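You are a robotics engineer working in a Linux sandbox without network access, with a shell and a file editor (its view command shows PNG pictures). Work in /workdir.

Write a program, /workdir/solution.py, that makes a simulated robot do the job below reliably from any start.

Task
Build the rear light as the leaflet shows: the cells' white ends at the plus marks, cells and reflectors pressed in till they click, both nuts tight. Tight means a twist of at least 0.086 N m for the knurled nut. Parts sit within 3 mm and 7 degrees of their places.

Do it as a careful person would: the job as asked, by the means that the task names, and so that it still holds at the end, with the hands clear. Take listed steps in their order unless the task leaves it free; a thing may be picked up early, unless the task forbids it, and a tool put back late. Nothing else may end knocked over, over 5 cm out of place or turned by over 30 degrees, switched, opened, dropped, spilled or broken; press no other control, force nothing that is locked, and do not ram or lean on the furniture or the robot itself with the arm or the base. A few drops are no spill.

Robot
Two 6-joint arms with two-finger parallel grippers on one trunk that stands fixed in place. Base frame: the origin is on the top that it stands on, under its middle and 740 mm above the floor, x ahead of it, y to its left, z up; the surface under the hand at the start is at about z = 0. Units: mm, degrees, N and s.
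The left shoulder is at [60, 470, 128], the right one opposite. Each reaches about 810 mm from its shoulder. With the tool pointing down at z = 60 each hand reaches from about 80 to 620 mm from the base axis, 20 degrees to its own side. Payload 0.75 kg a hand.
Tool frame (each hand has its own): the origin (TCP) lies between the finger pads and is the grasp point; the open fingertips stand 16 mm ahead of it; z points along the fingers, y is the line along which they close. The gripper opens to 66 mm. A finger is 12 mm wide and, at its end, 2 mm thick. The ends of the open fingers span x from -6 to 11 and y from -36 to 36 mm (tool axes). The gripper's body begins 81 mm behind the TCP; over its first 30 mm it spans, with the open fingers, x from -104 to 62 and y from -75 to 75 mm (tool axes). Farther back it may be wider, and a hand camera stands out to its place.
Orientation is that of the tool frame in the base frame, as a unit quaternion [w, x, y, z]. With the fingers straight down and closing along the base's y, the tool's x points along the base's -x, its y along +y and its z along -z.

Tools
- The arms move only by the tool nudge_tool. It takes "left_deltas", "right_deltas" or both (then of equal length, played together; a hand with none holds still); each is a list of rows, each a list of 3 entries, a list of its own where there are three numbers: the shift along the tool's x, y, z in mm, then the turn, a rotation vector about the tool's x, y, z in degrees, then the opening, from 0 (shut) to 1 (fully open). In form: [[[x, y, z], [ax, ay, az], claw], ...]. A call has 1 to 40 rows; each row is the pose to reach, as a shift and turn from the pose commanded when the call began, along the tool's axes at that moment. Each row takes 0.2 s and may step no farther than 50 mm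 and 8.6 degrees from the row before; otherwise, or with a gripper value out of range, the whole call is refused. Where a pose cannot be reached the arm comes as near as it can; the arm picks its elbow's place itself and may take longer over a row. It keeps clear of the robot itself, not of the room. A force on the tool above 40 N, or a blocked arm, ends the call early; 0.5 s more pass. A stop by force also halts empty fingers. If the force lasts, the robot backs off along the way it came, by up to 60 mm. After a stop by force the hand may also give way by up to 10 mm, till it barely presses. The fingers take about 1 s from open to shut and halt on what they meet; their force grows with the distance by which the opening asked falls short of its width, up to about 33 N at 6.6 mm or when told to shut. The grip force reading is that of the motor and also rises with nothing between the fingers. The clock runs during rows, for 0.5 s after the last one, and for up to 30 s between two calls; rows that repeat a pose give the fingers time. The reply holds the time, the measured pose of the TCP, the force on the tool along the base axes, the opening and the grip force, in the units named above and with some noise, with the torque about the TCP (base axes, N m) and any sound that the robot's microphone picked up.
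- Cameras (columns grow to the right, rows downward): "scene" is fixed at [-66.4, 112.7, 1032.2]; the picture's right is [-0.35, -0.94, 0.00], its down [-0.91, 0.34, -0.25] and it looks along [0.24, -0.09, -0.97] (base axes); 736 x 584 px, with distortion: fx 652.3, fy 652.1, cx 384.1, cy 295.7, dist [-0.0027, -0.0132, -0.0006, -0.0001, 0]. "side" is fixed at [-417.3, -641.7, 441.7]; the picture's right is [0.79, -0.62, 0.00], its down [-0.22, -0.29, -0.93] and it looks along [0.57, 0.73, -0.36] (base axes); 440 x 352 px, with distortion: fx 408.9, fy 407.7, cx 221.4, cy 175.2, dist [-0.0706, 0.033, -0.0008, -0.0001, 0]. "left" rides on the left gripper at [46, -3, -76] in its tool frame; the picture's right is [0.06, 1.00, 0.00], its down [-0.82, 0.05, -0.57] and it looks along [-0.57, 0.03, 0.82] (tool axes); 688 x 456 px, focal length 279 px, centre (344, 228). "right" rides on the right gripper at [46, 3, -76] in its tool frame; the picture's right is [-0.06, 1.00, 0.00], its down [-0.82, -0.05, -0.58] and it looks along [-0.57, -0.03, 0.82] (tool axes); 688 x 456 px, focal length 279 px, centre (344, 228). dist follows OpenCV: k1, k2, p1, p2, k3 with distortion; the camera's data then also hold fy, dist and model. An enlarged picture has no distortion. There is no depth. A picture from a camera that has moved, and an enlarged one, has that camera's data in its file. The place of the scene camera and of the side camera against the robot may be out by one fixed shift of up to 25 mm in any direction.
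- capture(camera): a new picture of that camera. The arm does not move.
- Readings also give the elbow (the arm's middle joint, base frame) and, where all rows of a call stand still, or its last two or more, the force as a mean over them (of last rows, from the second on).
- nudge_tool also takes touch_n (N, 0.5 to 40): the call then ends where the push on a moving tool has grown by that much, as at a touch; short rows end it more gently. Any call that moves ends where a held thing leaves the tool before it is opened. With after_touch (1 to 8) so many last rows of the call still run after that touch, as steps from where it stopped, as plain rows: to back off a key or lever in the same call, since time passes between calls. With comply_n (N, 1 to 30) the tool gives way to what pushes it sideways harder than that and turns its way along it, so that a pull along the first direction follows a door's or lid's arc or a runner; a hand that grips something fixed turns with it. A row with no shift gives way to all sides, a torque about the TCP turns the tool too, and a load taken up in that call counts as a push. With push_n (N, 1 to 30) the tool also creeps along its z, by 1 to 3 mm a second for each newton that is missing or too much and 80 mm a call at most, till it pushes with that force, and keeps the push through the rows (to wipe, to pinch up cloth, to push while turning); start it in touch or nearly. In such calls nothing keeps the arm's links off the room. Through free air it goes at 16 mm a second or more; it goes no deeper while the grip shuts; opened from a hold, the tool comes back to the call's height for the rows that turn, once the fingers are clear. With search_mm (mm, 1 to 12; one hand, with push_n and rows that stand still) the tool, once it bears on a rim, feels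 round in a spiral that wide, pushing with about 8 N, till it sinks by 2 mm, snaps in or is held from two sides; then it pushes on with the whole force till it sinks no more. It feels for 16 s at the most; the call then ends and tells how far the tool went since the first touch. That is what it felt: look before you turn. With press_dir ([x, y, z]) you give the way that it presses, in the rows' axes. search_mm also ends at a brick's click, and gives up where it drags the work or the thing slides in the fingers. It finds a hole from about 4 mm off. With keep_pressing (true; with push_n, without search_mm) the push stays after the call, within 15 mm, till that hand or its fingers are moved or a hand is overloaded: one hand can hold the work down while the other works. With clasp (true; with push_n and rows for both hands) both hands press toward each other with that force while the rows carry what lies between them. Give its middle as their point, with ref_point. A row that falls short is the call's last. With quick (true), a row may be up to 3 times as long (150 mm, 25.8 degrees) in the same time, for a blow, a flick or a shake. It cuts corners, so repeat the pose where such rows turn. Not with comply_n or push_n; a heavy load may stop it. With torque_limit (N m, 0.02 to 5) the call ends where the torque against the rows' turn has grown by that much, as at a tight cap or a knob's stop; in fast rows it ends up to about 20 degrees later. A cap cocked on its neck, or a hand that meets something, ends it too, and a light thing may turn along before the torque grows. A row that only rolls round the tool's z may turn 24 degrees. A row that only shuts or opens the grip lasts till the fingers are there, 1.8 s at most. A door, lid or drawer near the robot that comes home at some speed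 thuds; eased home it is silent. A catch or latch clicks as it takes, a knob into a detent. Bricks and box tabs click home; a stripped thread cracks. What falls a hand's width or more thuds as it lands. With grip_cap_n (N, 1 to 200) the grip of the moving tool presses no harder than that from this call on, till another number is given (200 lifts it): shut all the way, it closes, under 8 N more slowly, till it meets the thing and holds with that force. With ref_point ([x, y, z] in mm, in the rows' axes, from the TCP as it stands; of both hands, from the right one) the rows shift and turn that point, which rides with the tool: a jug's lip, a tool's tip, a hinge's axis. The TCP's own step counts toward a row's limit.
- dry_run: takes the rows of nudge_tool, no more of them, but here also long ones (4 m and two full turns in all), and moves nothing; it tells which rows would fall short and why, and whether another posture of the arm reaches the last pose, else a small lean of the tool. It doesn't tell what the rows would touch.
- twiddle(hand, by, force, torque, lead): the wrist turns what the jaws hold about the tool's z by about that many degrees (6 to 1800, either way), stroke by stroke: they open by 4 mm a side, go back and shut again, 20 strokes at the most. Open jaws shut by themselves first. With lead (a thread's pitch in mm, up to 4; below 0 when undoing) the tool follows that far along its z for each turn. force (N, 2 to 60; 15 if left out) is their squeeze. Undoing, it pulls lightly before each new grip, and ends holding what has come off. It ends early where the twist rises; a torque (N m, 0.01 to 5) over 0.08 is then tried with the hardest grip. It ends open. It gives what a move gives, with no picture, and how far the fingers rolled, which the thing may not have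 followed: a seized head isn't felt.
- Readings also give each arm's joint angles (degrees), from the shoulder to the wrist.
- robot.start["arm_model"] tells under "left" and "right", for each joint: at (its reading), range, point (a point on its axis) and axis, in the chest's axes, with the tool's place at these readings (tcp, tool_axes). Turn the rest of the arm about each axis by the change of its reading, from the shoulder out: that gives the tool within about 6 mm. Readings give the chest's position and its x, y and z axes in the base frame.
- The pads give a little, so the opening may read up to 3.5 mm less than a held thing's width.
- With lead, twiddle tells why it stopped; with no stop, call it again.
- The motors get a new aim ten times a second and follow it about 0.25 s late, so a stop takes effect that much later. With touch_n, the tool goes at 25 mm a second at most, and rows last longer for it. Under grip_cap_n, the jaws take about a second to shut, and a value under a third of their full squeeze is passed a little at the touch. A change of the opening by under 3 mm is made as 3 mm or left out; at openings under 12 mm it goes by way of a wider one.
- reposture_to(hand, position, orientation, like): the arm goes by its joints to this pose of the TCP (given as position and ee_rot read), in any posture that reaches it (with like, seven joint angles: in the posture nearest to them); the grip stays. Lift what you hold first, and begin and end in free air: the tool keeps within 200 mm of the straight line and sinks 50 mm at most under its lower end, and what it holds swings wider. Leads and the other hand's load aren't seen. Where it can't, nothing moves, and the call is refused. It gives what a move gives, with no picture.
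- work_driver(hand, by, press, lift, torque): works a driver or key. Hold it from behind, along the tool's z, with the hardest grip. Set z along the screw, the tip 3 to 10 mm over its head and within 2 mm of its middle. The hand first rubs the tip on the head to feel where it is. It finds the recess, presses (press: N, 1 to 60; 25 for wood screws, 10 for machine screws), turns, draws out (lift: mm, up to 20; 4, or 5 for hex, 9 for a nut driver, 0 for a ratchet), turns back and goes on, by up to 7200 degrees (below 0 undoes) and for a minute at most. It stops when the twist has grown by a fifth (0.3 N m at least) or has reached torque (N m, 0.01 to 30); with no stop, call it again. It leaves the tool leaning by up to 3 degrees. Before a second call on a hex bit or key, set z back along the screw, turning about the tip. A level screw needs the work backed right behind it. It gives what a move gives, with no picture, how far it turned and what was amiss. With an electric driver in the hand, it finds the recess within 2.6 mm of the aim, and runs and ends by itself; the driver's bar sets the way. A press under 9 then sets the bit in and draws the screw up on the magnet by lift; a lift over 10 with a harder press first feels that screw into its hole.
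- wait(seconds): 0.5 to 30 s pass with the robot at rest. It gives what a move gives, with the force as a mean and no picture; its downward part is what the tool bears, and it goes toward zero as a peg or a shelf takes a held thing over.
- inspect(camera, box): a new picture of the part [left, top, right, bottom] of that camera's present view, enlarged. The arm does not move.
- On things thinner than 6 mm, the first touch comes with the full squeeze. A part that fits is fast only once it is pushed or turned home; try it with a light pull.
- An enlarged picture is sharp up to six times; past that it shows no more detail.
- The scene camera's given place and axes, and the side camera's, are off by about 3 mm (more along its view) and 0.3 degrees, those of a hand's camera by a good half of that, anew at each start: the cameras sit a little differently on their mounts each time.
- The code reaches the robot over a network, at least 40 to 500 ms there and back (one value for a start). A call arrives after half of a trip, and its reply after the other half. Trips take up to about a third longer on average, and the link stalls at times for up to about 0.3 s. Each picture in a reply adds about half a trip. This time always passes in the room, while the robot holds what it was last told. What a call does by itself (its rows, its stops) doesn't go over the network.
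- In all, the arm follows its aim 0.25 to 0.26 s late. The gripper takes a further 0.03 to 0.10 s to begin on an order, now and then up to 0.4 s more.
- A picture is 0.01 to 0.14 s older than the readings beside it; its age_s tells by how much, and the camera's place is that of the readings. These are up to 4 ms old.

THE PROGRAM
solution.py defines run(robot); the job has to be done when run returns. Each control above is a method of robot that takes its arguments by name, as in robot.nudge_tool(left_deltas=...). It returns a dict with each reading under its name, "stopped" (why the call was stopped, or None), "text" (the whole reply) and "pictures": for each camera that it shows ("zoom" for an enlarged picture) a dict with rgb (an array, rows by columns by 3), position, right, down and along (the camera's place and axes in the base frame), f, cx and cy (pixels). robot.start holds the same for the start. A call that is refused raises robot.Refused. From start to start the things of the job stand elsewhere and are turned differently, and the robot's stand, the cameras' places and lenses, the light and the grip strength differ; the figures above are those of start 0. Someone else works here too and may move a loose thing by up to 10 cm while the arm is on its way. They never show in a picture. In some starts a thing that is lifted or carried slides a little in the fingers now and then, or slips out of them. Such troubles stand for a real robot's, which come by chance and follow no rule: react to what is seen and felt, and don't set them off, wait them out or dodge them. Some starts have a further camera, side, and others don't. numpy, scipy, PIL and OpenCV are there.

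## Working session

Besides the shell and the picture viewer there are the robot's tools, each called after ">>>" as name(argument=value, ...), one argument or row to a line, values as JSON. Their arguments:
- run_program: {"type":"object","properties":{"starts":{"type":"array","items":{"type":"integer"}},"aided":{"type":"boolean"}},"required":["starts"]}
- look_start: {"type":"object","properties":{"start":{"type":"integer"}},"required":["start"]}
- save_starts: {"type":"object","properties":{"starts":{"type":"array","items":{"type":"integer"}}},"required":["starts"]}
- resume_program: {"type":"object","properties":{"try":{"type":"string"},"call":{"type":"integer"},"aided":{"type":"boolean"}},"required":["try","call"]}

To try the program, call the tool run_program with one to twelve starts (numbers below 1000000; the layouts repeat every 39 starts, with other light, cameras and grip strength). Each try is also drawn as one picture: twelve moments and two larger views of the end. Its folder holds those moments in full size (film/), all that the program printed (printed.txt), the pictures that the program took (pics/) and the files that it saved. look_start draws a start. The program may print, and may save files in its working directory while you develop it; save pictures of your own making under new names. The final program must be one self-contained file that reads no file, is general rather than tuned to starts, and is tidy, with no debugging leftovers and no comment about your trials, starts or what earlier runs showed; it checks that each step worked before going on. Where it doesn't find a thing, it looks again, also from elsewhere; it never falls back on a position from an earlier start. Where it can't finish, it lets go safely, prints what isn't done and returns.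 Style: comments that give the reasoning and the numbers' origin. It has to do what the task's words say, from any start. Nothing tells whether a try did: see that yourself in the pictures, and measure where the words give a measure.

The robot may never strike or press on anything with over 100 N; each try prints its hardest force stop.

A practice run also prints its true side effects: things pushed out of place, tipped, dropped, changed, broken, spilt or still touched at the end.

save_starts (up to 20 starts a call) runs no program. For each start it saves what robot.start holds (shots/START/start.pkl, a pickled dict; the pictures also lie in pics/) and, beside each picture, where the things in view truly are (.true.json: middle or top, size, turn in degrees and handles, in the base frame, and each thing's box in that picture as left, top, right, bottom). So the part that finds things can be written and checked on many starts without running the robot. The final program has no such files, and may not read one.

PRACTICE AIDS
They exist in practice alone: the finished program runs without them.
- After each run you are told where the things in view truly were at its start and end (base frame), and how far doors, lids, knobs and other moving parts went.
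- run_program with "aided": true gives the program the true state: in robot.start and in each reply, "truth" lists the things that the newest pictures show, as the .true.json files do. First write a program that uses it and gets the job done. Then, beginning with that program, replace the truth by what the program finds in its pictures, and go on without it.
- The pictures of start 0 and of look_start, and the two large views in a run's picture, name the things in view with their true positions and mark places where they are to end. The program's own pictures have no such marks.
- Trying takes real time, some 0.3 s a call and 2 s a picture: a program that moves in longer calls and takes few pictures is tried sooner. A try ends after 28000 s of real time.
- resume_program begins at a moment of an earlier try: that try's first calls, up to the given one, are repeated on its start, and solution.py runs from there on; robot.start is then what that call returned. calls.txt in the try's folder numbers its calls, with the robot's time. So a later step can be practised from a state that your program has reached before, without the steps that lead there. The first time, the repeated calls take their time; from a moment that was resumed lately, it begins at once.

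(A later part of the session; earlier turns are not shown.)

```bash
cd /workdir && ls && cat b.sh && wc -l src/* && cat src/a_base.py src/d_arm.py
```

```text
b.sh
dev
pics
runs
shots
solution.py
src
src_old3
src_old4
src_old5
start0
#!/bin/sh
cd /workdir && python3 dev/build.py solution.py src/[a-z]_*.py "$@" && python3 -c "exec(open('solution.py').read())"
   70 src/a_base.py
  335 src/b_vision.py
  209 src/c_shapes.py
  348 src/d_arm.py
  127 src/e_scene.py
  118 src/f_plan.py
  206 src/g_job.py
  360 src/h_job.py
 1773 total
import functools
import itertools
import math
import re

import cv2
import numpy as np
from scipy.spatial.transform import Rotation

# ----------------------------------------------------------------------------------------
# Geometry. Poses are 4 x 4 matrices; lengths are in mm and angles in degrees throughout.
# ----------------------------------------------------------------------------------------
EX, EY, EZ = np.eye(3)
DEG = math.pi / 180


def turn(vector):
    return cv2.Rodrigues(np.asarray(vector, float) * DEG)[0]


def turn_vector(R):
    return Rotation.from_matrix(R).as_rotvec() / DEG


def pose(position=(0, 0, 0), R=None, yaw=0.0):
    T = np.eye(4)
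    T[:3, :3] = turn(EZ * yaw) if R is None else R
    T[:3, 3] = position
    return T


def inverse(T):
    return pose(-T[:3, :3].T @ T[:3, 3], T[:3, :3].T)


def carry(T, points):
    return np.asarray(points, float) @ T[:3, :3].T + T[:3, 3]


def displaced(T, twist):
    """T shifted and turned about its own origin, both along the parent's axes."""
    return pose(T[:3, 3] + twist[:3], turn(twist[3:]) @ T[:3, :3])


def gap(T, start):
    """The twist that takes start to T."""
    return np.r_[T[:3, 3] - start[:3, 3], turn_vector(T[:3, :3] @ start[:3, :3].T)]


def heading(v):
    return math.atan2(v[1], v[0]) / DEG


def wrap(angle, period=360.0):
    return (angle + period / 2) % period - period / 2


def unit(v):
    v = np.asarray(v, float)
    return v / np.maximum(np.linalg.norm(v, axis=-1, keepdims=True), 1e-9)


def angle_between(a, b):
    return math.acos(np.clip(unit(a) @ unit(b), -1, 1)) / DEG


def norm(v):
    return float(np.linalg.norm(v))



# ----------------------------------------------------------------------------------------
# The arms. The joints run from the shoulder to the wrist's roll; side is 1 (left) or -1.
# ----------------------------------------------------------------------------------------
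UPPER_ARM, FOREARM, HAND = np.array([60.0, 0, 300]), 300.0, 199.6       # from start["arm_model"]
JOINT_LOW = np.array([-170, -100, 28, -170, 8, -168])       # a little inside the joints' ranges,
JOINT_HIGH = np.array([170, 68, 170, 170, 122, 168])        # and clear of a straight elbow or wrist
STIFFNESS = np.array([0.75, 4.6, 4.0, 0.18, 0.65, 0.18])    # N m a degree: torque reading against deflection
FULL_OPENING = 66.0
DOWN = np.diag([-1.0, 1, -1])


class Trouble(Exception):
    """A step did not go as it should."""


def shoulder(side):
    return np.array([60.0, 470 * side, 128])


def chain(q, side):
    """The tool's pose, and its twist per degree of each joint."""
    R, at = np.eye(3), shoulder(side)
    axes, points = [], []
    links = (0 * EZ, UPPER_ARM, FOREARM * EZ, 0 * EZ, 0 * EZ, HAND * EZ)
    for angle, axis, link in zip(q, (-side * EZ, EY, EY, -side * EZ, EY, -side * EZ), links):
        axes.append(R @ axis)
        points.append(at)
        R = R @ turn(axis * angle)
        at = at + R @ link
    return pose(at, R), np.c_[np.cross(axes, at - np.array(points)) * DEG, axes].T


def joints_for(T, side):
    """The joints for a tool pose, elbow up. Out of reach, the elbow comes out straight."""
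    wrist = T[:3, 3] - HAND * T[:3, 2] - shoulder(side)
    upper, kink = norm(UPPER_ARM), heading(UPPER_ARM[::-2])
    bend = math.acos(np.clip((wrist @ wrist - upper ** 2 - FOREARM ** 2) / (2 * upper * FOREARM), -1, 1))
    lean = heading((wrist[2], norm(wrist[:2])))
    lean -= heading((upper + FOREARM * math.cos(bend), FOREARM * math.sin(bend)))
    W = (turn(EZ * heading(wrist)) @ turn(EY * (lean + bend / DEG))).T @ T[:3, :3]
    return np.array([-side * heading(wrist), lean - kink, kink + bend / DEG, -side * heading(W[:2, 2]),
                     angle_between(W[:, 2], EZ), -side * heading((-W[2, 0], W[2, 1]))])


def camera_mount(side):
    """The hand camera in the tool's frame, as the robot's data have it."""
    axes = [[.0599 * side, .9982, 0], [-.8168, .049 * side, -.5748], [-.5737, .0344 * side, .8183]]
    return pose((46.5, -2.75 * side, -76.1), Rotation.from_matrix(np.transpose(axes)).as_matrix())


class Calibration:
    """Where the fingers truly are for given joint readings, learnt from sightings of the holder.

    The unknowns are each joint's zero, the shift and tilt of the arm's foot, and the shift and
    tilt of the fingers on the wrist.
    """
    SPREAD = np.array([1.5, 1, 1, 3, 2.5, 2.5, 12, 12, 3, 0.25, 0.25, 0.4, 0.3, 0.7, 0.15, 0.15])
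    FLOOR = np.diag([0.2, 0.2, 0.2, 0.05, 0.05, 0.05]) ** 2        # what this model leaves unexplained

    def __init__(self, side):
        self.side = side
        self.values = np.zeros(len(self.SPREAD))
        self.covariance = np.diag(self.SPREAD ** 2)
        self.sightings = []

    def predict(self, q):
        """The tool's true pose, and its twist per unit of each unknown."""
        v = self.values
        middle = pose((250, 0, 0))           # the foot tilts about the middle of the work
        foot = displaced(middle, np.r_[v[6:11], 0]) @ inverse(middle)
        T, J = chain(q + v[:6], self.side)
        T = foot @ T @ pose(v[11:14], turn(np.r_[v[14:], 0]))
        moves = [freedom(frame, (1, 1, 1), (1, 1, 0), T[:3, 3]) for frame in (middle, T)]
        return T, np.c_[J, moves[0], moves[1]]

    def joints(self, T, rounds=3):
        q = joints_for(T, self.side) - self.values[:6]
        for _ in range(rounds):
            model = chain(q + self.values[:6], self.side)[0]
            q = joints_for(model @ inverse(self.predict(q)[0]) @ T, self.side) - self.values[:6]
        return np.r_[q[:5], wrap(q[5])]

    def learn(self, q, T, covariance):
        self.sightings.append((q, T, np.linalg.inv(covariance + self.FLOOR)))
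        for _ in range(2):
            H, b = np.diag(self.SPREAD ** -2.0), -self.values / self.SPREAD ** 2
            for joints, seen, weight in self.sightings:
                expected, J = self.predict(joints)
                miss = gap(seen, expected)
                weight = weight / max(1.0, miss @ weight @ miss / 40) if seen is not T else weight
                H, b = H + J.T @ weight @ J, b + J.T @ weight @ miss
            self.covariance = np.linalg.inv(H)
            self.values = self.values + self.covariance @ b


class Arm:
    """Moves one arm's fingers to true poses, in spite of its soft, sticking joints."""

    def __init__(self, robot, name):
        self.robot, self.name = robot, name
        self.side = 1 if name == "left" else -1
        self.calibration = Calibration(self.side)
        self.mount, self.lens = camera_mount(self.side), None
        self.load = self.held = None         # what the fingers hold, and its pose in the tool's frame
        self.clicked = False
        self.read(robot.start)
        self.command, self.in_step = self.q.copy(), False
        self.claw = min(self.opening / FULL_OPENING, 1.0)
        self.learnt_lag = np.zeros((2, 6))

    def read(self, reply):
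        # The angles come rounded to 0.1 degrees, about 1 mm at the tool; its position is finer.
        q = np.delete(reply[self.name + "_joint angles"], 2)
        T, J = chain(q, self.side)
        miss = np.array(reply[self.name + "_position"]) - T[:3, 3]
        self.q = q + np.linalg.solve(J[:3].T @ J[:3] + 3 * np.eye(6), J[:3].T @ miss)
        self.opening = float(reply[self.name + "_opening"])
        self.force = np.array(reply.get(self.name + "_mean force", reply[self.name + "_ft_force"]))
        for sound in re.findall(r"\b(snap|click|pop)\b", reply["text"]):
            self.clicked = sound != "pop"    # a pop is a push fit that comes apart again
        self.reply = reply

    @property
    def tool(self):
        return self.calibration.predict(self.q)[0]

    @property
    def camera(self):
        return self.tool @ self.mount

    def effort(self, T):
        """0 for a comfortable pose, more near a straight elbow or the wrist's stop, infinite out of reach."""
        q = self.calibration.joints(T, rounds=1)
        if (q < JOINT_LOW).any() or (q > JOINT_HIGH).any():
            return math.inf
        return max(0, 52 - q[2]) * 0.25 + max(0, abs(q[5]) - 135) * 0.05

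    def within_reach(self, T):
        """T, drawn toward the shoulder as far as the elbow needs."""
        toward = np.r_[unit(shoulder(self.side)[:2] - T[:2, 3]), 0, 0, 0, 0]
        for _ in range(30):
            if self.calibration.joints(T, rounds=1)[2] > JOINT_LOW[2]:
                break
            T = displaced(T, toward * 6)
        return T

    def lag(self, q):
        """How far the joints stop from their command when they come rising (row 0) or falling."""
        reach = norm((chain(q, self.side)[0] @ [0, 0, -HAND, 1])[:2] - shoulder(self.side)[:2])
        return np.array([[-0.15, 0.3, 0.05, -0.2, -0.2, -0.25], [0.15, reach / 260, 0.95, 0.2, 0.2, 0.25]])

    def way_through(self, commands, step, turn_step):
        """Poses on straight lines through these joint commands. The tool turns as the joints do."""
        poses, last = [], self.command
        for q in commands:
            a, b = chain(last, self.side)[0], chain(q, self.side)[0]
            turning = np.abs([[-1, 0, 0, 0, 0, 1], [0, 0, 0, 1, 0, 0], [0, 1, 1, 0, 1, 0]] @ (q - last)).sum()
            count = max(1, math.ceil(norm(b[:3, 3] - a[:3, 3]) / step), math.ceil(turning / turn_step))
            for t in np.arange(1, count + 1) / count:
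                R = chain(last + t * (q - last), self.side)[0][:3, :3]
                poses.append(pose(a[:3, 3] + t * (b[:3, 3] - a[:3, 3]), R))
            last = q
        return poses

    def rows(self, start, poses):
        rows, last = [], 0 * EZ
        for T in poses:
            move = inverse(start) @ T
            vector = turn_vector(move[:3, :3])       # past half a turn it has to count on, not flip
            last = min(vector, vector - 360 * unit(vector), key=lambda v: norm(v - last))
            rows.append([move[:3, 3].tolist(), last.tolist(), self.claw])
        return {self.name + "_deltas": rows}

    def allows(self, *poses):
        """Whether the robot, which keeps clear of itself, would come down to the last of these poses."""
        way = self.way_through([self.calibration.joints(T) for T in poses], 150, 30)[-40:]
        reply = self.robot.dry_run(**self.rows(chain(self.command, self.side)[0], way))
        short = reply.get(self.name + " hand would fall short", "").split("(")[0]
        return str(len(way)) not in re.findall(r"\d+", short)

    def send(self, commands, opening=None, step=25.0, turn_step=7.5, hold=0, **options):
        """Plays the way through these joint commands."""
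        self.claw = self.claw if opening is None else float(np.clip(opening / FULL_OPENING, 0, 1))
        start, poses = chain(self.command, self.side)[0], self.way_through(commands, step, turn_step)
        poses += poses[-1:] * hold
        self.command = commands[-1]
        while poses:
            part, poses = poses[:40], poses[40:]
            self.read(self.robot.nudge_tool(**self.rows(start, part), **options))
            if self.reply["stopped"]:
                self.lose_step()
                raise Trouble(self.reply["stopped"])
            start = part[-1]
        if "short" in self.reply["text"]:
            self.lose_step()

    def set_fingers(self, opening, **options):
        self.send([self.command], opening, **options)

    @property
    def roll(self):
        """The wrist's angle, clockwise from the middle of its range."""
        return -self.side * self.q[5]

    def roll_to(self, angle, pace=23.0, **options):
        """Turns the wrist alone, by pace degrees a row."""
        self.send([np.r_[self.command[:5], -self.side * angle]], turn_step=pace, **options)

    def lose_step(self):
        """The robot has set its command itself; take it to lie amid the joints' play."""
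        self.command, self.in_step = self.q - self.lag(self.q).mean(0), False

    def get_in_step(self):
        """Rows count from the last command, so that has to be known. For free air only."""
        T = chain(self.command, self.side)[0]
        self.read(self.robot.reposture_to(
            hand=self.name, position=T[:3, 3].tolist(), like=np.insert(self.command, 2, 0).tolist(),
            orientation=np.roll(Rotation.from_matrix(T[:3, :3]).as_quat(), 1).tolist()))
        self.in_step = True

    def go(self, *poses, **options):
        """Through these true poses, each joint's command set ahead by what that joint will lag."""
        commands, last, command = [], self.q, self.command
        for T in poses:
            q = self.calibration.joints(T)
            falling, moving = (q < last).astype(int), np.abs(q - last) > 0.035
            lag = (self.lag(q) + self.learnt_lag)[falling, range(6)]
            command = np.where(moving, q - lag, command)
            commands.append(command)
            last = q
        self.send(commands, **options)
        self.learnt_lag[falling, range(6)] += np.clip(self.q - q, -0.5, 0.5) * moving
        self.learnt_lag = np.clip(self.learnt_lag, -0.7, 0.7)

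    def sunk(self, command, depth):
        """The command moved straight down, with everything else about it left as it is."""
        T = chain(command, self.side)[0]
        J = chain(self.q + self.calibration.values[:6], self.side)[1]
        way = chain(self.q, self.side)[1] @ np.linalg.solve(J, [0, 0, -depth, 0, 0, 0])
        return command + wrap(joints_for(displaced(T, np.r_[way[:3], 0, 0, 0]), self.side) - command)

    def wound(self, force):
        """How far the joints' commands must lead for the fingertips to exert this force.

        A command that merely lies deeper would also shove sideways and tip the hand.
        """
        T, J = chain(self.q + self.calibration.values[:6], self.side)
        return J.T @ np.r_[np.divide(force, DEG), np.cross(TIP_Z * T[:3, 2], force)] / 1000 / STIFFNESS

    def lower(self, T, most):
        """Sinks to T. Where it is held up, it pushes ever harder, till something clicks or the push
        has grown to most. Gives the height that is left."""
        command, start = self.command, self.tool[2, 3]
        push, moving, self.clicked = 0, True, False
        for _ in range(30):
            height = self.tool[2, 3]
            if height - T[2, 3] < 0.6 or self.clicked or norm(self.force) > 34:      # the robot stops at 40 N
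                break
            # Up to 7 N, it may be nothing but a sticking joint that holds the hand up.
            if not moving and push >= most + 9 * (self.force[2] < 7):
                break
            depth = np.clip(height - T[2, 3], 1, 6) * moving
            push += 3 * (not moving)
            self.send([self.sunk(command, start - height + depth) + self.wound(-push * EZ)], step=4, hold=1)
            moving = height - self.tool[2, 3] > max(0.5 * depth, 0.8)
        return self.tool[2, 3] - T[2, 3]

    def relax(self, depth=0.0):
        """Takes all strain off the joints, so that the hand neither jumps when the fingers let go
        nor sags, by more than depth, when it is shaken."""
        self.send([self.sunk(self.q - self.lag(self.q).mean(0), depth)], step=5)

    def lift(self, height):
        """Straight up. The first, short step takes up the joints' play."""
        self.go(raised(self.tool, 2), raised(self.tool, height), step=6)

    def miss(self, T, points):
        """How far some points of the tool are from where T has them: sideways, upward, and the angle."""
        now = self.tool
        off = np.atleast_2d(carry(now, points) - carry(T, points))
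        return np.linalg.norm(off[:, :2], axis=1).max(), off[:, 2].mean(), norm(gap(now, T)[3:])

    def come_down(self, T, points, tolerance, tries=6):
        """Lowers the tool through free air to T, till the points are within tolerance of their plumb lines.

        The joints stick when they turn back, so each correction goes with a step down. The last step
        corrects nothing: it shows that the tool will go on straight.
        """
        if not self.in_step:
            self.get_in_step()
        for attempt in range(tries):
            allowed = tolerance * (1 + 0.2 * attempt)
            self.go(raised(T, 16), raised(T, 12), step=8)
            for height in (9, 6, 3):
                aside, _, angle = self.miss(T, points)
                if aside < 0.7 * allowed and angle < 0.8:
                    break
                self.go(raised(T, height))
            self.send([self.sunk(self.command, self.miss(T, points)[1])], step=5)
            aside, above, angle = self.miss(T, points)
            if aside < allowed and angle < 1.3 and abs(above) < 2.2:
                return True
        return False

    def look(self, points=None):
        """A picture from the hand's camera, enlarged to show these points (camera's frame) if any."""
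        if points is None:
            picture = self.robot.capture(camera=self.name)["pictures"][self.name]
        else:
            pixels, size = self.lens.project(points), self.lens.size
            share = np.clip(((np.ptp(pixels, axis=0) + 50) / size).max(), 0.36, 1)
            corner = np.clip((pixels.min(0) + pixels.max(0) - share * size) / 2, 0, size * (1 - share))
            box = [int(v) for v in (*corner, *(corner + share * size))]
            picture = self.robot.inspect(camera=self.name, box=box)["pictures"]["zoom"]
        view = View(picture, [carry(inverse(self.mount), o) for o in finger_outlines(self.opening)])
        self.q = self.q + wrap(joints_for(view.pose @ inverse(camera_mount(self.side)), self.side) - self.q)
        return view

    def find_mount(self):
        """The camera sits a little off its place; the edges of the open fingers tell how."""
        self.lens = View(self.robot.capture(camera=self.name)["pictures"][self.name])
        seen = inverse(camera_mount(self.side))
        free = freedom(np.eye(4), (1.5, 1.5, 2), (0.15, 0.15, 0.15), seen[:3, 3])
        fit = search(fingers_shape(self.opening), seen, [self.lens], free)
        if fit.share > 0.6:
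            self.mount = inverse(fit.pose)
        return fit.share > 0.6

    def sight(self, view, shape, T, play=None, others=()):
        """Fits a shape that is expected at T and learns from it where the arm is. play holds the twists
        (camera's frame) by which the thing itself may be off. Gives the fit."""
        tool, J = self.calibration.predict(self.q)
        camera = tool @ self.mount
        seen = inverse(camera) @ T
        effect = -freedom(inverse(camera) @ pose(tool[:3, 3]), (1, 1, 1), (1, 1, 1), seen[:3, 3])
        doubt = np.linalg.cholesky(J @ self.calibration.covariance @ J.T + 4 * Calibration.FLOOR)
        play = np.zeros((6, 1)) if play is None else play
        fit = search(shape, seen, [view], np.c_[effect @ doubt, play], others)
        if fit.share > 0.45 and fit.count > 30:
            back = np.linalg.inv(effect)
            self.calibration.learn(self.q.copy(), displaced(tool, back @ gap(fit.pose, seen)),
                                   back @ (fit.covariance + play @ play.T) @ back.T)
        return fit


def raised(T, height):
    return displaced(T, [0, 0, height, 0, 0, 0])
```

```bash
cd /workdir && cat src/g_job.py
```

```text
# ----------------------------------------------------------------------------------------
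# The workplace. The world's frame is the scene camera's, set down so that the holder stands at z = 0.
# ----------------------------------------------------------------------------------------
PARTS = (COVER, BOARD, REFLECTOR, CELL, NUT, CUP)        # the large ones first: they hide look-alikes
FOUND = 0.6                                              # the least quality of a true match


def hand_pose(x, y, z, yaw=0.0):
    return pose((x, y, z), turn(EZ * yaw) @ DOWN)


def at_height(T, z):
    return raised(T, z - T[2, 3])


def settled(kind, T):
    """A measured pose without the tilt and height that a thing on the table cannot have."""
    if kind is CELL:
        across = unit(np.cross(EZ, T[:3, 0]))
        T = pose(T[:3, 3], np.c_[T[:3, 0], across, np.cross(T[:3, 0], across)])
    if T[2, 3] > kind.rest + (1.5 if kind is CELL else 4):
        return T
    return pose((*T[:2, 3], kind.rest), yaw=heading(T[:3, 0]))


class Workplace:
    """Knows what stands where, and moves the hands among it."""

    def __init__(self, robot):
        self.robot = robot
        self.arms = [Arm(robot, "left"), Arm(robot, "right")]
        self.busy = None                     # the arm that is over the table
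        self.holder = self.scene_camera = None
        self.fixed, self.fitted, self.loose = [Thing(ROBOT, pose())], [], []
        self.surveyed, self.missed = False, []

    @property
    def things(self):
        return self.fixed + self.fitted + self.loose

    def apart_from(self, part):
        return [thing for thing in self.things if thing is not part]

    # ---- Moving about -------------------------------------------------------------------

    def in_lane(self, T):
        """T, moved along x to where the hand can turn clear of mast, arm's foot and leaflet."""
        T = T.copy()
        T[0, 3] = max(T[0, 3], 170 + 0.6 * np.clip(abs(T[1, 3]) - 300, 0, 150))
        for thing in self.fixed:
            while thing.kind is LEAFLET and thing.distance(T[None, :3, 3] + 81 * EZ)[0] < 135:
                T[0, 3] -= 5
        return T

    def allowed(self, arm, T):
        """Near itself the robot has the last word. It is asked with 6 mm to spare toward the mast."""
        if self.fixed[0].distance(T[None, :3, 3])[0] > 140:
            return True
        nearer = displaced(T, np.r_[-6 * unit(T[:2, 3]), 0, 0, 0, 0])
        return arm.allows(self.in_lane(at_height(T, 200)), raised(T, 60), nearer)

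    def travel(self, arm, T, opening=None):
        """Up as far as the things under the way need, across, and down to T."""
        if not arm.in_step:
            arm.get_in_step()
        way = [arm.tool, T]
        if norm(gap(*way)[:2]) > 40 or norm(gap(*way)[3:]) > 20:
            way[1:1] = [self.in_lane(P) for P in way]
        line = np.vstack([np.linspace(a[:3, 3], b[:3, 3], 40) for a, b in zip(way, way[1:])]) * [1, 1, 0]
        width, under = 60, TIP_Z
        if arm.load:
            points = carry(arm.held, arm.load.kind.shape.points[:, :3])
            width = max(width, arm.load.kind.size + 20)
            under = max(under, *(-(points @ P[2, :3]).min() for P in way))
        top = max([thing.kind.top + thing.pose[2, 3] for thing in self.things
                   if thing.kind not in (ROBOT, LEAFLET) and thing.distance(line).min() < width], default=0)
        cruise = max(top, 22) + under + 12   # 22 mm is the tallest part, wherever it may have got to
        if way[0][2, 3] < cruise - 5:
            arm.go(arm.within_reach(at_height(way[0], cruise)), step=15)
        level = [arm.within_reach(at_height(P, max(cruise, min(way[0][2, 3], T[2, 3])))) for P in way[1:]]
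        arm.go(*level, opening=opening)
        if abs(level[-1][2, 3] - T[2, 3]) > 1:
            arm.go(T, step=15)

    def park(self, arm):
        """To the arm's own side, out of the other's way and of the scene camera's view."""
        if not arm.in_step:
            arm.get_in_step()
        arm.go(arm.within_reach(at_height(arm.tool, max(arm.tool[2, 3], 130))))
        arm.go(arm.within_reach(self.in_lane(arm.tool)), hand_pose(300, 420 * arm.side, 250),
               hand_pose(306, 642 * arm.side, 250), opening=FULL_OPENING)

    def use(self, arm):
        """Only one arm at a time is over the table."""
        if self.busy not in (None, arm):
            self.park(self.busy)
        self.busy = arm
        if arm and len(arm.calibration.sightings) < 3:
            self.calibrate(arm)

    def upright_over(self, point):
        """The better arm to stand straight over a point, and its tool's pose there with the wrist unturned."""
        poses = {arm: hand_pose(*point, heading(point - shoulder(arm.side))) for arm in self.arms}
        arm = min(self.arms, key=lambda arm: arm.effort(poses[arm]) + arm.effort(raised(poses[arm], 30))
                  + 4 * (arm is not self.busy))
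        self.use(arm)
        return arm, poses[arm]

    # ---- Looking ------------------------------------------------------------------------

    def survey(self):
        """Finds the holder, the leaflet, the tray and the loose parts in the scene camera."""
        self.use(None)
        view = scene_view(self.robot)
        if self.holder is None:
            found = find(HOLDER, view, view.pose, area=np.array([[60, -200], [440, 200]]), height=15, tries=2)
            if not found or found[0].quality < FOUND:
                raise Trouble("the holder is not to be seen")
            T = found[0].pose
            self.holder = Thing(HOLDER, pose((*T[:2, 3], 0), yaw=heading(T[:3, 0])))
            self.scene_camera = raised(view.pose, -T[2, 3])
        self.fixed[1:], self.loose = [self.holder], []
        for kind in (LEAFLET, *PARTS, TRAY):
            wanted = kind.count - sum(thing.kind is kind for thing in self.fitted)
            found = find(kind, view, self.scene_camera, self.things) if wanted else []
            # What a hand has twice failed to see where this camera shows it is only a look-alike.
            found = [thing for thing in found if thing.quality > FOUND and
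                     sum(norm(gap(thing.pose, T)[:2]) < 8 for T in self.missed) < 2]
            for thing in found[:wanted]:
                thing.pose = settled(kind, thing.pose)
                (self.loose if kind in PARTS else self.fixed).append(thing)
        self.surveyed = True

    def sweep(self, kind):
        """Looks for a part with the hands' cameras, first round the mast, which hides it from the scene camera."""
        for (x, yaw), y in itertools.product(((190, 180), (240, 0), (400, 0)), (40, 220, 400, -40, -220, -400)):
            arm = self.arms[y < 0]
            self.use(arm)
            self.travel(arm, arm.within_reach(self.in_lane(hand_pose(x, y, 170, yaw))), FULL_OPENING)
            middle = carry(arm.camera, [0, -60, 250])[:2]
            found = find(kind, arm.look(), arm.camera, self.things, np.array([middle - 120, middle + 120]))
            if found and found[0].quality > FOUND:
                self.loose.append(Thing(kind, settled(kind, found[0].pose)))
                return
        raise Trouble(f"no {kind.name} is to be seen")

    def in_the_way(self, arm, part):
        """What may hide a part from the hand's camera."""
        load = [(arm.load.kind.shape, inverse(arm.mount) @ arm.held)] if arm.load else []
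        return occluders(self.apart_from(part), arm.camera) + load

    def sight_holder(self, arm):
        return arm.sight(arm.look(), HOLDER.shape, self.holder.pose, others=self.in_the_way(arm, self.holder))

    def calibrate(self, arm):
        """Looks at the holder with the wrist turned four ways: that tells the joints' errors apart."""
        x, y = self.holder.pose[:2, 3]
        for z, yaw, side in ((170, 0, 20), (115, 70, 0), (110, -90, 30), (120, -180, 0), (105, 0, -25)):
            self.travel(arm, arm.within_reach(hand_pose(x, y + side * arm.side, z, yaw * arm.side)), FULL_OPENING)
            if not arm.calibration.sightings:
                arm.find_mount()
            self.sight_holder(arm)
        if len(arm.calibration.sightings) < 3:
            raise Trouble(f"the {arm.name} hand's camera does not make out the holder")

    def measure(self, arm, part):
        """A wide and a close look at a loose part under the hand."""
        kind = part.kind
        for close in (False, True):
            seen = inverse(arm.camera) @ part.pose
            view = arm.look(carry(seen, kind.shape.points[:, :3]) if close else None)
            play = resting_freedom(kind, seen, 3, 3, 0.7, 0.5)
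            fit = arm.sight(view, kind.near if close else kind.shape, part.pose, play, self.in_the_way(arm, part))
            if fit.share < 0.5 or fit.count < 25:
                self.missed.append(part.pose)
                self.surveyed = False
                raise Trouble(f"the {kind.name} is not where it was seen")
            part.pose = settled(kind, arm.camera @ fit.pose)

    def check_hand(self, arm):
        """Measures where the part sits in the fingers; it may have slid or swung between them."""
        kind = arm.load.kind
        seen = inverse(arm.mount) @ arm.held
        view = arm.look(carry(seen, kind.shape.points[:, :3]))
        pads = inverse(arm.mount) @ pose(PADS)
        for doubt in (1, 3):
            fit = search(kind.near, seen, [view], doubt * freedom(pads, (1.5, 0.4, 1.5), (1, 4, 1), seen[:3, 3]))
            if fit.share > 0.5 and fit.count > 20:
                arm.held = arm.mount @ fit.pose
                return
        raise Trouble(f"the {kind.name} is not to be made out between the fingers")

    def check_place(self, arm, part):
        """Measures a part on the holder, from over it. False if it is not there."""
        kind = part.kind
        seen = inverse(arm.camera) @ part.pose
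        view = arm.look(carry(seen, kind.shape.points[:, :3]))
        free = freedom(seen, (1, 1, 1.2), (1.5 * (kind is not CELL), 1.5, 2 * (kind.period > 0)), seen[:3, 3])
        for doubt in (1, 4):
            fit = search(kind.near, seen, [view], doubt * free, self.in_the_way(arm, part))
            if fit.share > 0.6 and fit.count > 25:
                part.pose = arm.camera @ fit.pose
                return True
        return False
```

```bash
cd /workdir && cat src/h_job.py
```

```text
# ----------------------------------------------------------------------------------------
# The job, in the leaflet's order: each part, what carries it, and its places on that.
# ----------------------------------------------------------------------------------------
STEPS = (
    (BOARD, HOLDER, [(0, 0, FLOOR_Z)]),
    (CUP, BOARD, [(0, 0, BOARD_TOP)]),
    (CELL, HOLDER, [(0, CELL_Y, 39.3), (0, -CELL_Y, 39.3)]),
    (COVER, HOLDER, [(0, 0, WALL_Z)]),
    (NUT, HOLDER, [(0, STUD_Y, WALL_Z + COVER_TOP), (0, -STUD_Y, WALL_Z + COVER_TOP)]),
    (REFLECTOR, COVER, [(0, FRAME_Y, COVER_TOP), (0, -FRAME_Y, COVER_TOP)]),
)
TOUCH = 6          # N; more than the joints' friction takes up
FIRM = 36          # N; a push fit takes up to 25 N, and the joints' friction up to 8
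PITCH = 0.8        # mm; the studs are M5
PATIENCE = 10      # troubles with any one part
STROKE = 300       # degrees; most of the wrist's range
TWIST = 0.105      # N m; 0.086 is asked for, and the rest is for the errors of the reading


class Seat:
    def __init__(self, kind, base, place):
        self.kind, self.base, self.place = kind, base, pose(place)
        self.part, self.clicked, self.done = None, False, False

    @property
    def pose(self):
        return self.base.pose @ self.place

    def nearest(self):
        """Of the poses in which the part looks seated, the one most like its own."""
        twins = [self.pose @ twin for twin in alike(self.kind)]
        return min(twins, key=lambda T: norm(gap(self.part.pose, T)[3:]))

    def offset(self):
        """How far the part is from its place: sideways, upward and the angle."""
        off, axis = gap(self.part.pose, self.nearest()), 0 if self.kind is CELL else 2
        tilt = angle_between(self.part.pose[:3, axis], self.pose[:3, axis])
        return norm(off[:2]), off[2], tilt if self.kind in (CELL, CUP, NUT) else norm(off[3:])


class Job(Workplace):
    def __init__(self, robot):
        super().__init__(robot)
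        self.seats, self.patience = {}, PATIENCE

    # ---- Taking and putting -------------------------------------------------------------

    def take(self, part, seat):
        """Picks the part up, in a way that suits the seat's pose if one is given."""
        grip, others = GRIPS[part.kind], self.apart_from(part)
        plan = best_grasp(self.arms, part, others, seat, self.allowed)
        arm = plan.arm
        if arm:
            self.use(arm)
            self.travel(arm, arm.within_reach(plan.grasp @ pose(-60 * EZ)), FULL_OPENING)
            self.measure(arm, part)
            plan = best_grasp([arm], part, others, seat, self.allowed)
        if not plan.arm:
            raise Trouble(f"there is no way to take the {part.kind.name}")
        above = part.kind.top + part.pose[2, 3] + 4 - carry(plan.grasp, finger_points(plan.opening))[:, 2].min()
        self.travel(arm, raised(plan.grasp, above + 15), plan.opening)
        arm.come_down(raised(plan.grasp, above), PADS, 1.0)
        self.surveyed, surveyed = False, self.surveyed
        if arm.lower(plan.grasp, TOUCH) > 2.5:
            raise Trouble(f"the fingers met something beside the {part.kind.name}")
        arm.set_fingers(0, grip_cap_n=grip.squeeze)
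        if not self.fits_fingers(arm, part.kind):
            raise Trouble(f"the fingers did not shut on the {part.kind.name}")
        arm.load, arm.held = part, inverse(arm.tool) @ part.pose
        arm.held[1, 3] = 0                   # the fingers have brought it to their middle
        self.loose.remove(part)
        arm.lift(25)
        self.check_hand(arm)
        self.surveyed = surveyed
        return arm

    @staticmethod
    def fits_fingers(arm, kind):
        """The pads give by up to 3.5 mm."""
        return -4 < arm.opening - GRIPS[kind].width < 2

    def let_go(self, arm):
        part, arm.load = arm.load, None
        part.pose = arm.tool @ arm.held
        arm.relax()
        arm.set_fingers(GRIPS[part.kind].width + 5)
        arm.lift(25)
        return part

    def set_aside(self, arm, seat):
        """Puts the held part down on a free spot from where an arm can take it to the seat's pose."""
        kind, options = arm.load.kind, []
        # One that has swung far in the fingers is not set down level: it swings back as it meets the table.
        swing = heading((-arm.held[2, 2], arm.held[0, 2]))
        held = pose(PADS, turn(EY * (swing - np.clip(swing, -32, 32)))) @ pose(-PADS) @ arm.held
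        spots = [np.array([x, y, kind.rest]) for x in range(170, 400, 30) for y in range(-270, 271, 30)]
        spots = [spot for spot in spots if min(thing.distance(spot[None])[0] for thing in self.things) > kind.size + 30]
        spots.sort(key=lambda spot: max(norm(spot - shoulder(side)) for side in (1, -1)))
        for spot, yaw in itertools.product(spots[:24:3], (0, 90, 180, 270)[:max(1, kind.period // 90)]):
            there = Thing(kind, pose(spot, yaw=yaw))
            cost, T = best_placing(arm, kind, held, there.pose, self.things)
            if cost < math.inf:
                options.append((cost + best_grasp(self.arms, there, self.things, seat).cost, T))
        if not options:
            raise Trouble(f"there is no room to put the {kind.name} down")
        T = min(options, key=lambda pair: pair[0])[1]
        self.travel(arm, raised(T, 20 - carry(T @ arm.held, kind.shape.points[:, :3])[:, 2].min()))
        arm.lower(raised(T, -1.5), TOUCH)
        part = self.let_go(arm)
        part.pose = settled(kind, at_height(part.pose, kind.rest))
        self.loose.append(part)

    def fetch(self, seats):
        """Gets a part for one of these seats into a hand that reaches that seat. Gives the arm and the seat."""
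        kind, arm = seats[0].kind, self.busy
        for _ in range(3):
            if arm and arm.load:
                seat = min(seats, key=lambda seat: best_placing(arm, kind, arm.held, seat.pose, self.things)[0])
                if best_placing(arm, kind, arm.held, seat.pose, self.things)[1] is not None:
                    return arm, seat
                self.set_aside(arm, seat.pose)
            if not self.surveyed:
                self.survey()
            if not any(part.kind is kind for part in self.loose):
                self.sweep(kind)
            pairs = [(best_grasp(self.arms, part, self.apart_from(part), seat.pose, self.allowed).cost, part, seat)
                     for part in self.loose if part.kind is kind for seat in seats]
            cost, part, seat = min(pairs, key=lambda pair: pair[0])
            arm = self.take(part, seat.pose if cost < math.inf else None)
        raise Trouble(f"no arm brings the {kind.name} to its place")

    def aim(self, arm, seat):
        """The tool's pose that has the held part on its seat."""
        T = best_placing(arm, seat.kind, arm.held, seat.pose, self.things)[1]
        if T is None:
            raise Trouble(f"the {seat.kind.name} sits badly in the fingers")
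        return T

    def hover(self, arm, seat):
        """Brings the held part to 2 mm over where it meets its seat, true to half a millimetre."""
        kind, height = seat.kind, GRIPS[seat.kind].entry + 2
        self.travel(arm, raised(self.aim(arm, seat), height + 15))
        self.check_hand(arm)
        self.sight_holder(arm)
        ends = np.array([[0, 0, 0]] if kind.period == 0 else [[20, 0, 0], [-20, 0, 0]])
        ends = np.array([[0, STUD_Y, 0], [0, -STUD_Y, 0]]) if kind is COVER else ends
        for _ in range(3):
            arm.come_down(raised(self.aim(arm, seat), height), carry(arm.held, ends), 0.5)
            self.check_hand(arm)
            if kind is REFLECTOR:
                self.check_cover(arm, seat.base)
            T = self.aim(arm, seat)
            if arm.miss(T, carry(arm.held, ends))[0] < 0.9:
                break
        return T

    def check_cover(self, arm, cover):
        """The cover has play on the studs, and its frames leave the reflectors none."""
        seen = inverse(arm.camera) @ cover.pose
        play = freedom(seen, (0.5, 0.5, 0.1), (0.05, 0.05, 0.4), seen[:3, 3])
        fit = arm.sight(arm.look(carry(seen, COVER.shape.points[:, :3])), COVER.shape, cover.pose, play,
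                        self.in_the_way(arm, cover))
        if fit.share > 0.5 and fit.count > 40:
            cover.pose = arm.camera @ fit.pose

    def put_in(self, arm, seat):
        kind = seat.kind
        T = self.hover(arm, seat)
        if arm.lower(raised(T, -1.5), TOUCH) - 1.5 > GRIPS[kind].stop:
            raise Trouble(f"the {kind.name} does not go in")
        seat.part = arm.load
        self.fitted.append(seat.part)
        self.let_go(arm)
        seat.part.pose = raised(seat.nearest(), max(seat.offset()[1], 0))
        seat.clicked = arm.clicked

    # ---- Making it fast -----------------------------------------------------------------

    def inspect_seat(self, seat):
        """Looks at a part that has been put in, and gives its height over the seat.
        One that lies beside its place in two views counts as loose again."""
        part, arm, expected = seat.part, self.busy, seat.part.pose
        for again in (False, True):
            part.pose = expected
            if again or arm is None or norm(gap(arm.tool, part.pose)[:2]) > 45:
                arm, T = self.upright_over(np.r_[part.pose[:2, 3], STUD_Z + 40])
                T = T @ pose(yaw=-70 if arm.roll > 0 else 70)
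            else:
                T = at_height(arm.tool, max(STUD_Z, part.pose[2, 3] + part.kind.top) + 30)
            self.travel(arm, arm.within_reach(T), FULL_OPENING)
            self.sight_holder(arm)
            seen = self.check_place(arm, part)
            aside, above, angle = seat.offset()
            if seen and aside < 2.5 and above < GRIPS[seat.kind].stop and angle < 6:
                return above
        self.unseat(seat)
        raise Trouble(f"the {seat.kind.name} does not lie in its place")

    def unseat(self, seat):
        self.fitted.remove(seat.part)
        self.loose.append(seat.part)
        seat.part = None

    def press_home(self, seat):
        """Presses on the part's middle with the shut fingertips."""
        top = seat.part.pose[:3, 3] + seat.kind.top * EZ
        arm, T = self.upright_over(top + TIP_Z * EZ)
        T = T @ pose(-3.6 * EX)              # the middle of the tips
        self.travel(arm, raised(T, 25), 0)
        arm.come_down(raised(T, 4), TIP_Z * EZ, 1.0)
        arm.lower(raised(T, -8), FIRM)
        arm.relax()
        arm.lift(25)
        seat.clicked = arm.clicked

    def screw(self, seat, above, pace):
        """Up to four strokes on a nut that stands so far above the cover. Gives the angle after which it
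        withstood TWIST, or infinity if it did not.

        Once the nut bears, its twist grows by 0.015 N m a degree, and fingers that slip on it walk off it.
        As a stop comes 0.25 s late, the strokes that may end on the cover go at the slow pace.
        """
        # The tips stand 5 mm over the nut's foot, which keeps them over the frames as they go down with it.
        arm, T = self.upright_over(seat.pose[:3, 3] + (max(above, 0) + 5 + TIP_Z) * EZ)
        T = T @ pose(yaw=-STROKE / 2) @ pose(-1.5 * EX)       # the nut toward the middle of the pads
        self.travel(arm, raised(T, 25), 28)
        arm.come_down(raised(T, 9), TIP_Z * EZ, 0.9)
        if arm.lower(T, TOUCH) > 2.5:
            raise Trouble("the fingers met the nut")
        arm.relax(2.5)                       # as far as the nut goes down; the push also makes the thread catch
        turned = math.inf
        for stroke in range(4):
            if stroke:
                arm.roll_to(-STROKE / 2)
            arm.set_fingers(0, grip_cap_n=200)
            if not self.fits_fingers(arm, NUT):
                raise Trouble("the fingers did not shut on the nut")
            above -= PITCH * STROKE / 360
            try:
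                arm.roll_to(STROKE / 2, 23 if above > 1.2 else pace, torque_limit=TWIST)
            except Trouble:
                if "torque grew" not in arm.reply["stopped"] or not self.fits_fingers(arm, NUT):
                    raise
                turned = stroke * STROKE + arm.roll + STROKE / 2
            print(f"      stroke {stroke} roll {arm.roll:.1f} open {arm.opening}", rel(arm.tool @ pose(TIP_Z * EZ, DOWN))[:3], "Mz", arm.reply[arm.name + "_torque"][2], arm.force)
            arm.set_fingers(28)
            if turned < math.inf:
                break
        arm.lift(25)
        return turned

    def tighten(self, seat, above):
        """A nut is tight when it is seen to be down and withstands TWIST in a fresh grip."""
        pace = 4.0
        for _ in range(5):
            turned = self.screw(seat, above, pace)
            above = self.inspect_seat(seat)
            if turned < 30 and above < 1.5:
                return
            pace = 2.0 if turned < math.inf else 4.0
        raise Trouble("the nut does not come tight")

    def click_in(self, seat):
        """A part that two firm pushes do not click in has to be put in anew."""
        for again in (False, True):
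            if not seat.clicked:
                if again:
                    self.inspect_seat(seat)
                self.press_home(seat)
        if not seat.clicked:
            self.unseat(seat)
            raise Trouble(f"the {seat.kind.name} does not click")
        seat.part.pose = seat.nearest()

    def make_fast(self, seat):
        above = self.inspect_seat(seat)
        if seat.kind is NUT:
            self.tighten(seat, above)
        elif seat.kind in (CELL, REFLECTOR):
            self.click_in(seat)
        seat.done = True

    # ---- The whole ----------------------------------------------------------------------

    def recover(self):
        """After a trouble: the hand comes free, and keeps a part only if it truly has it."""
        arm = self.busy
        if arm is None:
            return
        arm.relax()
        if arm.load:
            arm.set_fingers(0, hold=3)
            if not self.fits_fingers(arm, arm.load.kind):
                arm.load, self.surveyed = None, False
        if not arm.load:
            arm.set_fingers(arm.opening + 8)
        arm.lift(30)

    def step(self, seats):
        """One go at the next thing to do for these seats."""
        seat = next((seat for seat in seats if seat.part and not seat.done), None)
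        if seat is None:
            arm, seat = self.fetch([seat for seat in seats if not seat.part])
            self.put_in(arm, seat)
        self.make_fast(seat)

    def persist(self, action, *arguments):
        """Does something, over again after each trouble, as long as there is patience left."""
        troubled = False
        while True:
            try:
                if troubled:
                    self.recover()
                return action(*arguments)
            except (Trouble, self.robot.Refused) as trouble:
                self.patience -= 1
                if self.patience < 0:
                    raise
                print(f"{trouble}; trying again")
                troubled = True

    def get_ready(self):
        for arm in self.arms:
            self.park(arm)
        self.survey()

    def build(self):
        if self.holder is None:
            self.persist(self.get_ready)
        for kind, carrier, places in STEPS:
            base = next(thing for thing in self.things if thing.kind is carrier)
            seats = self.seats.setdefault(kind, [Seat(kind, base, place) for place in places])
            while not all(seat.done for seat in seats):
                self.patience = PATIENCE
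                self.persist(self.step, seats)

    def withdraw(self):
        """Puts down whatever is still held and takes the hand away."""
        if self.busy and self.busy.load:
            self.set_aside(self.busy, None)
        self.use(None)

    def report(self):
        for kind, _, places in STEPS:
            done = sum(seat.done for seat in self.seats.get(kind, []))
            if done < len(places):
                print(f"not done: {kind.name} ({done} of {len(places)} fitted)")


def run(robot):
    job = Job(robot)
    for part in (job.build, lambda: job.persist(job.withdraw)):
        job.patience = PATIENCE
        try:
            part()
        except (Trouble, robot.Refused) as trouble:
            print(f"giving up: {trouble}")
    job.report()
```

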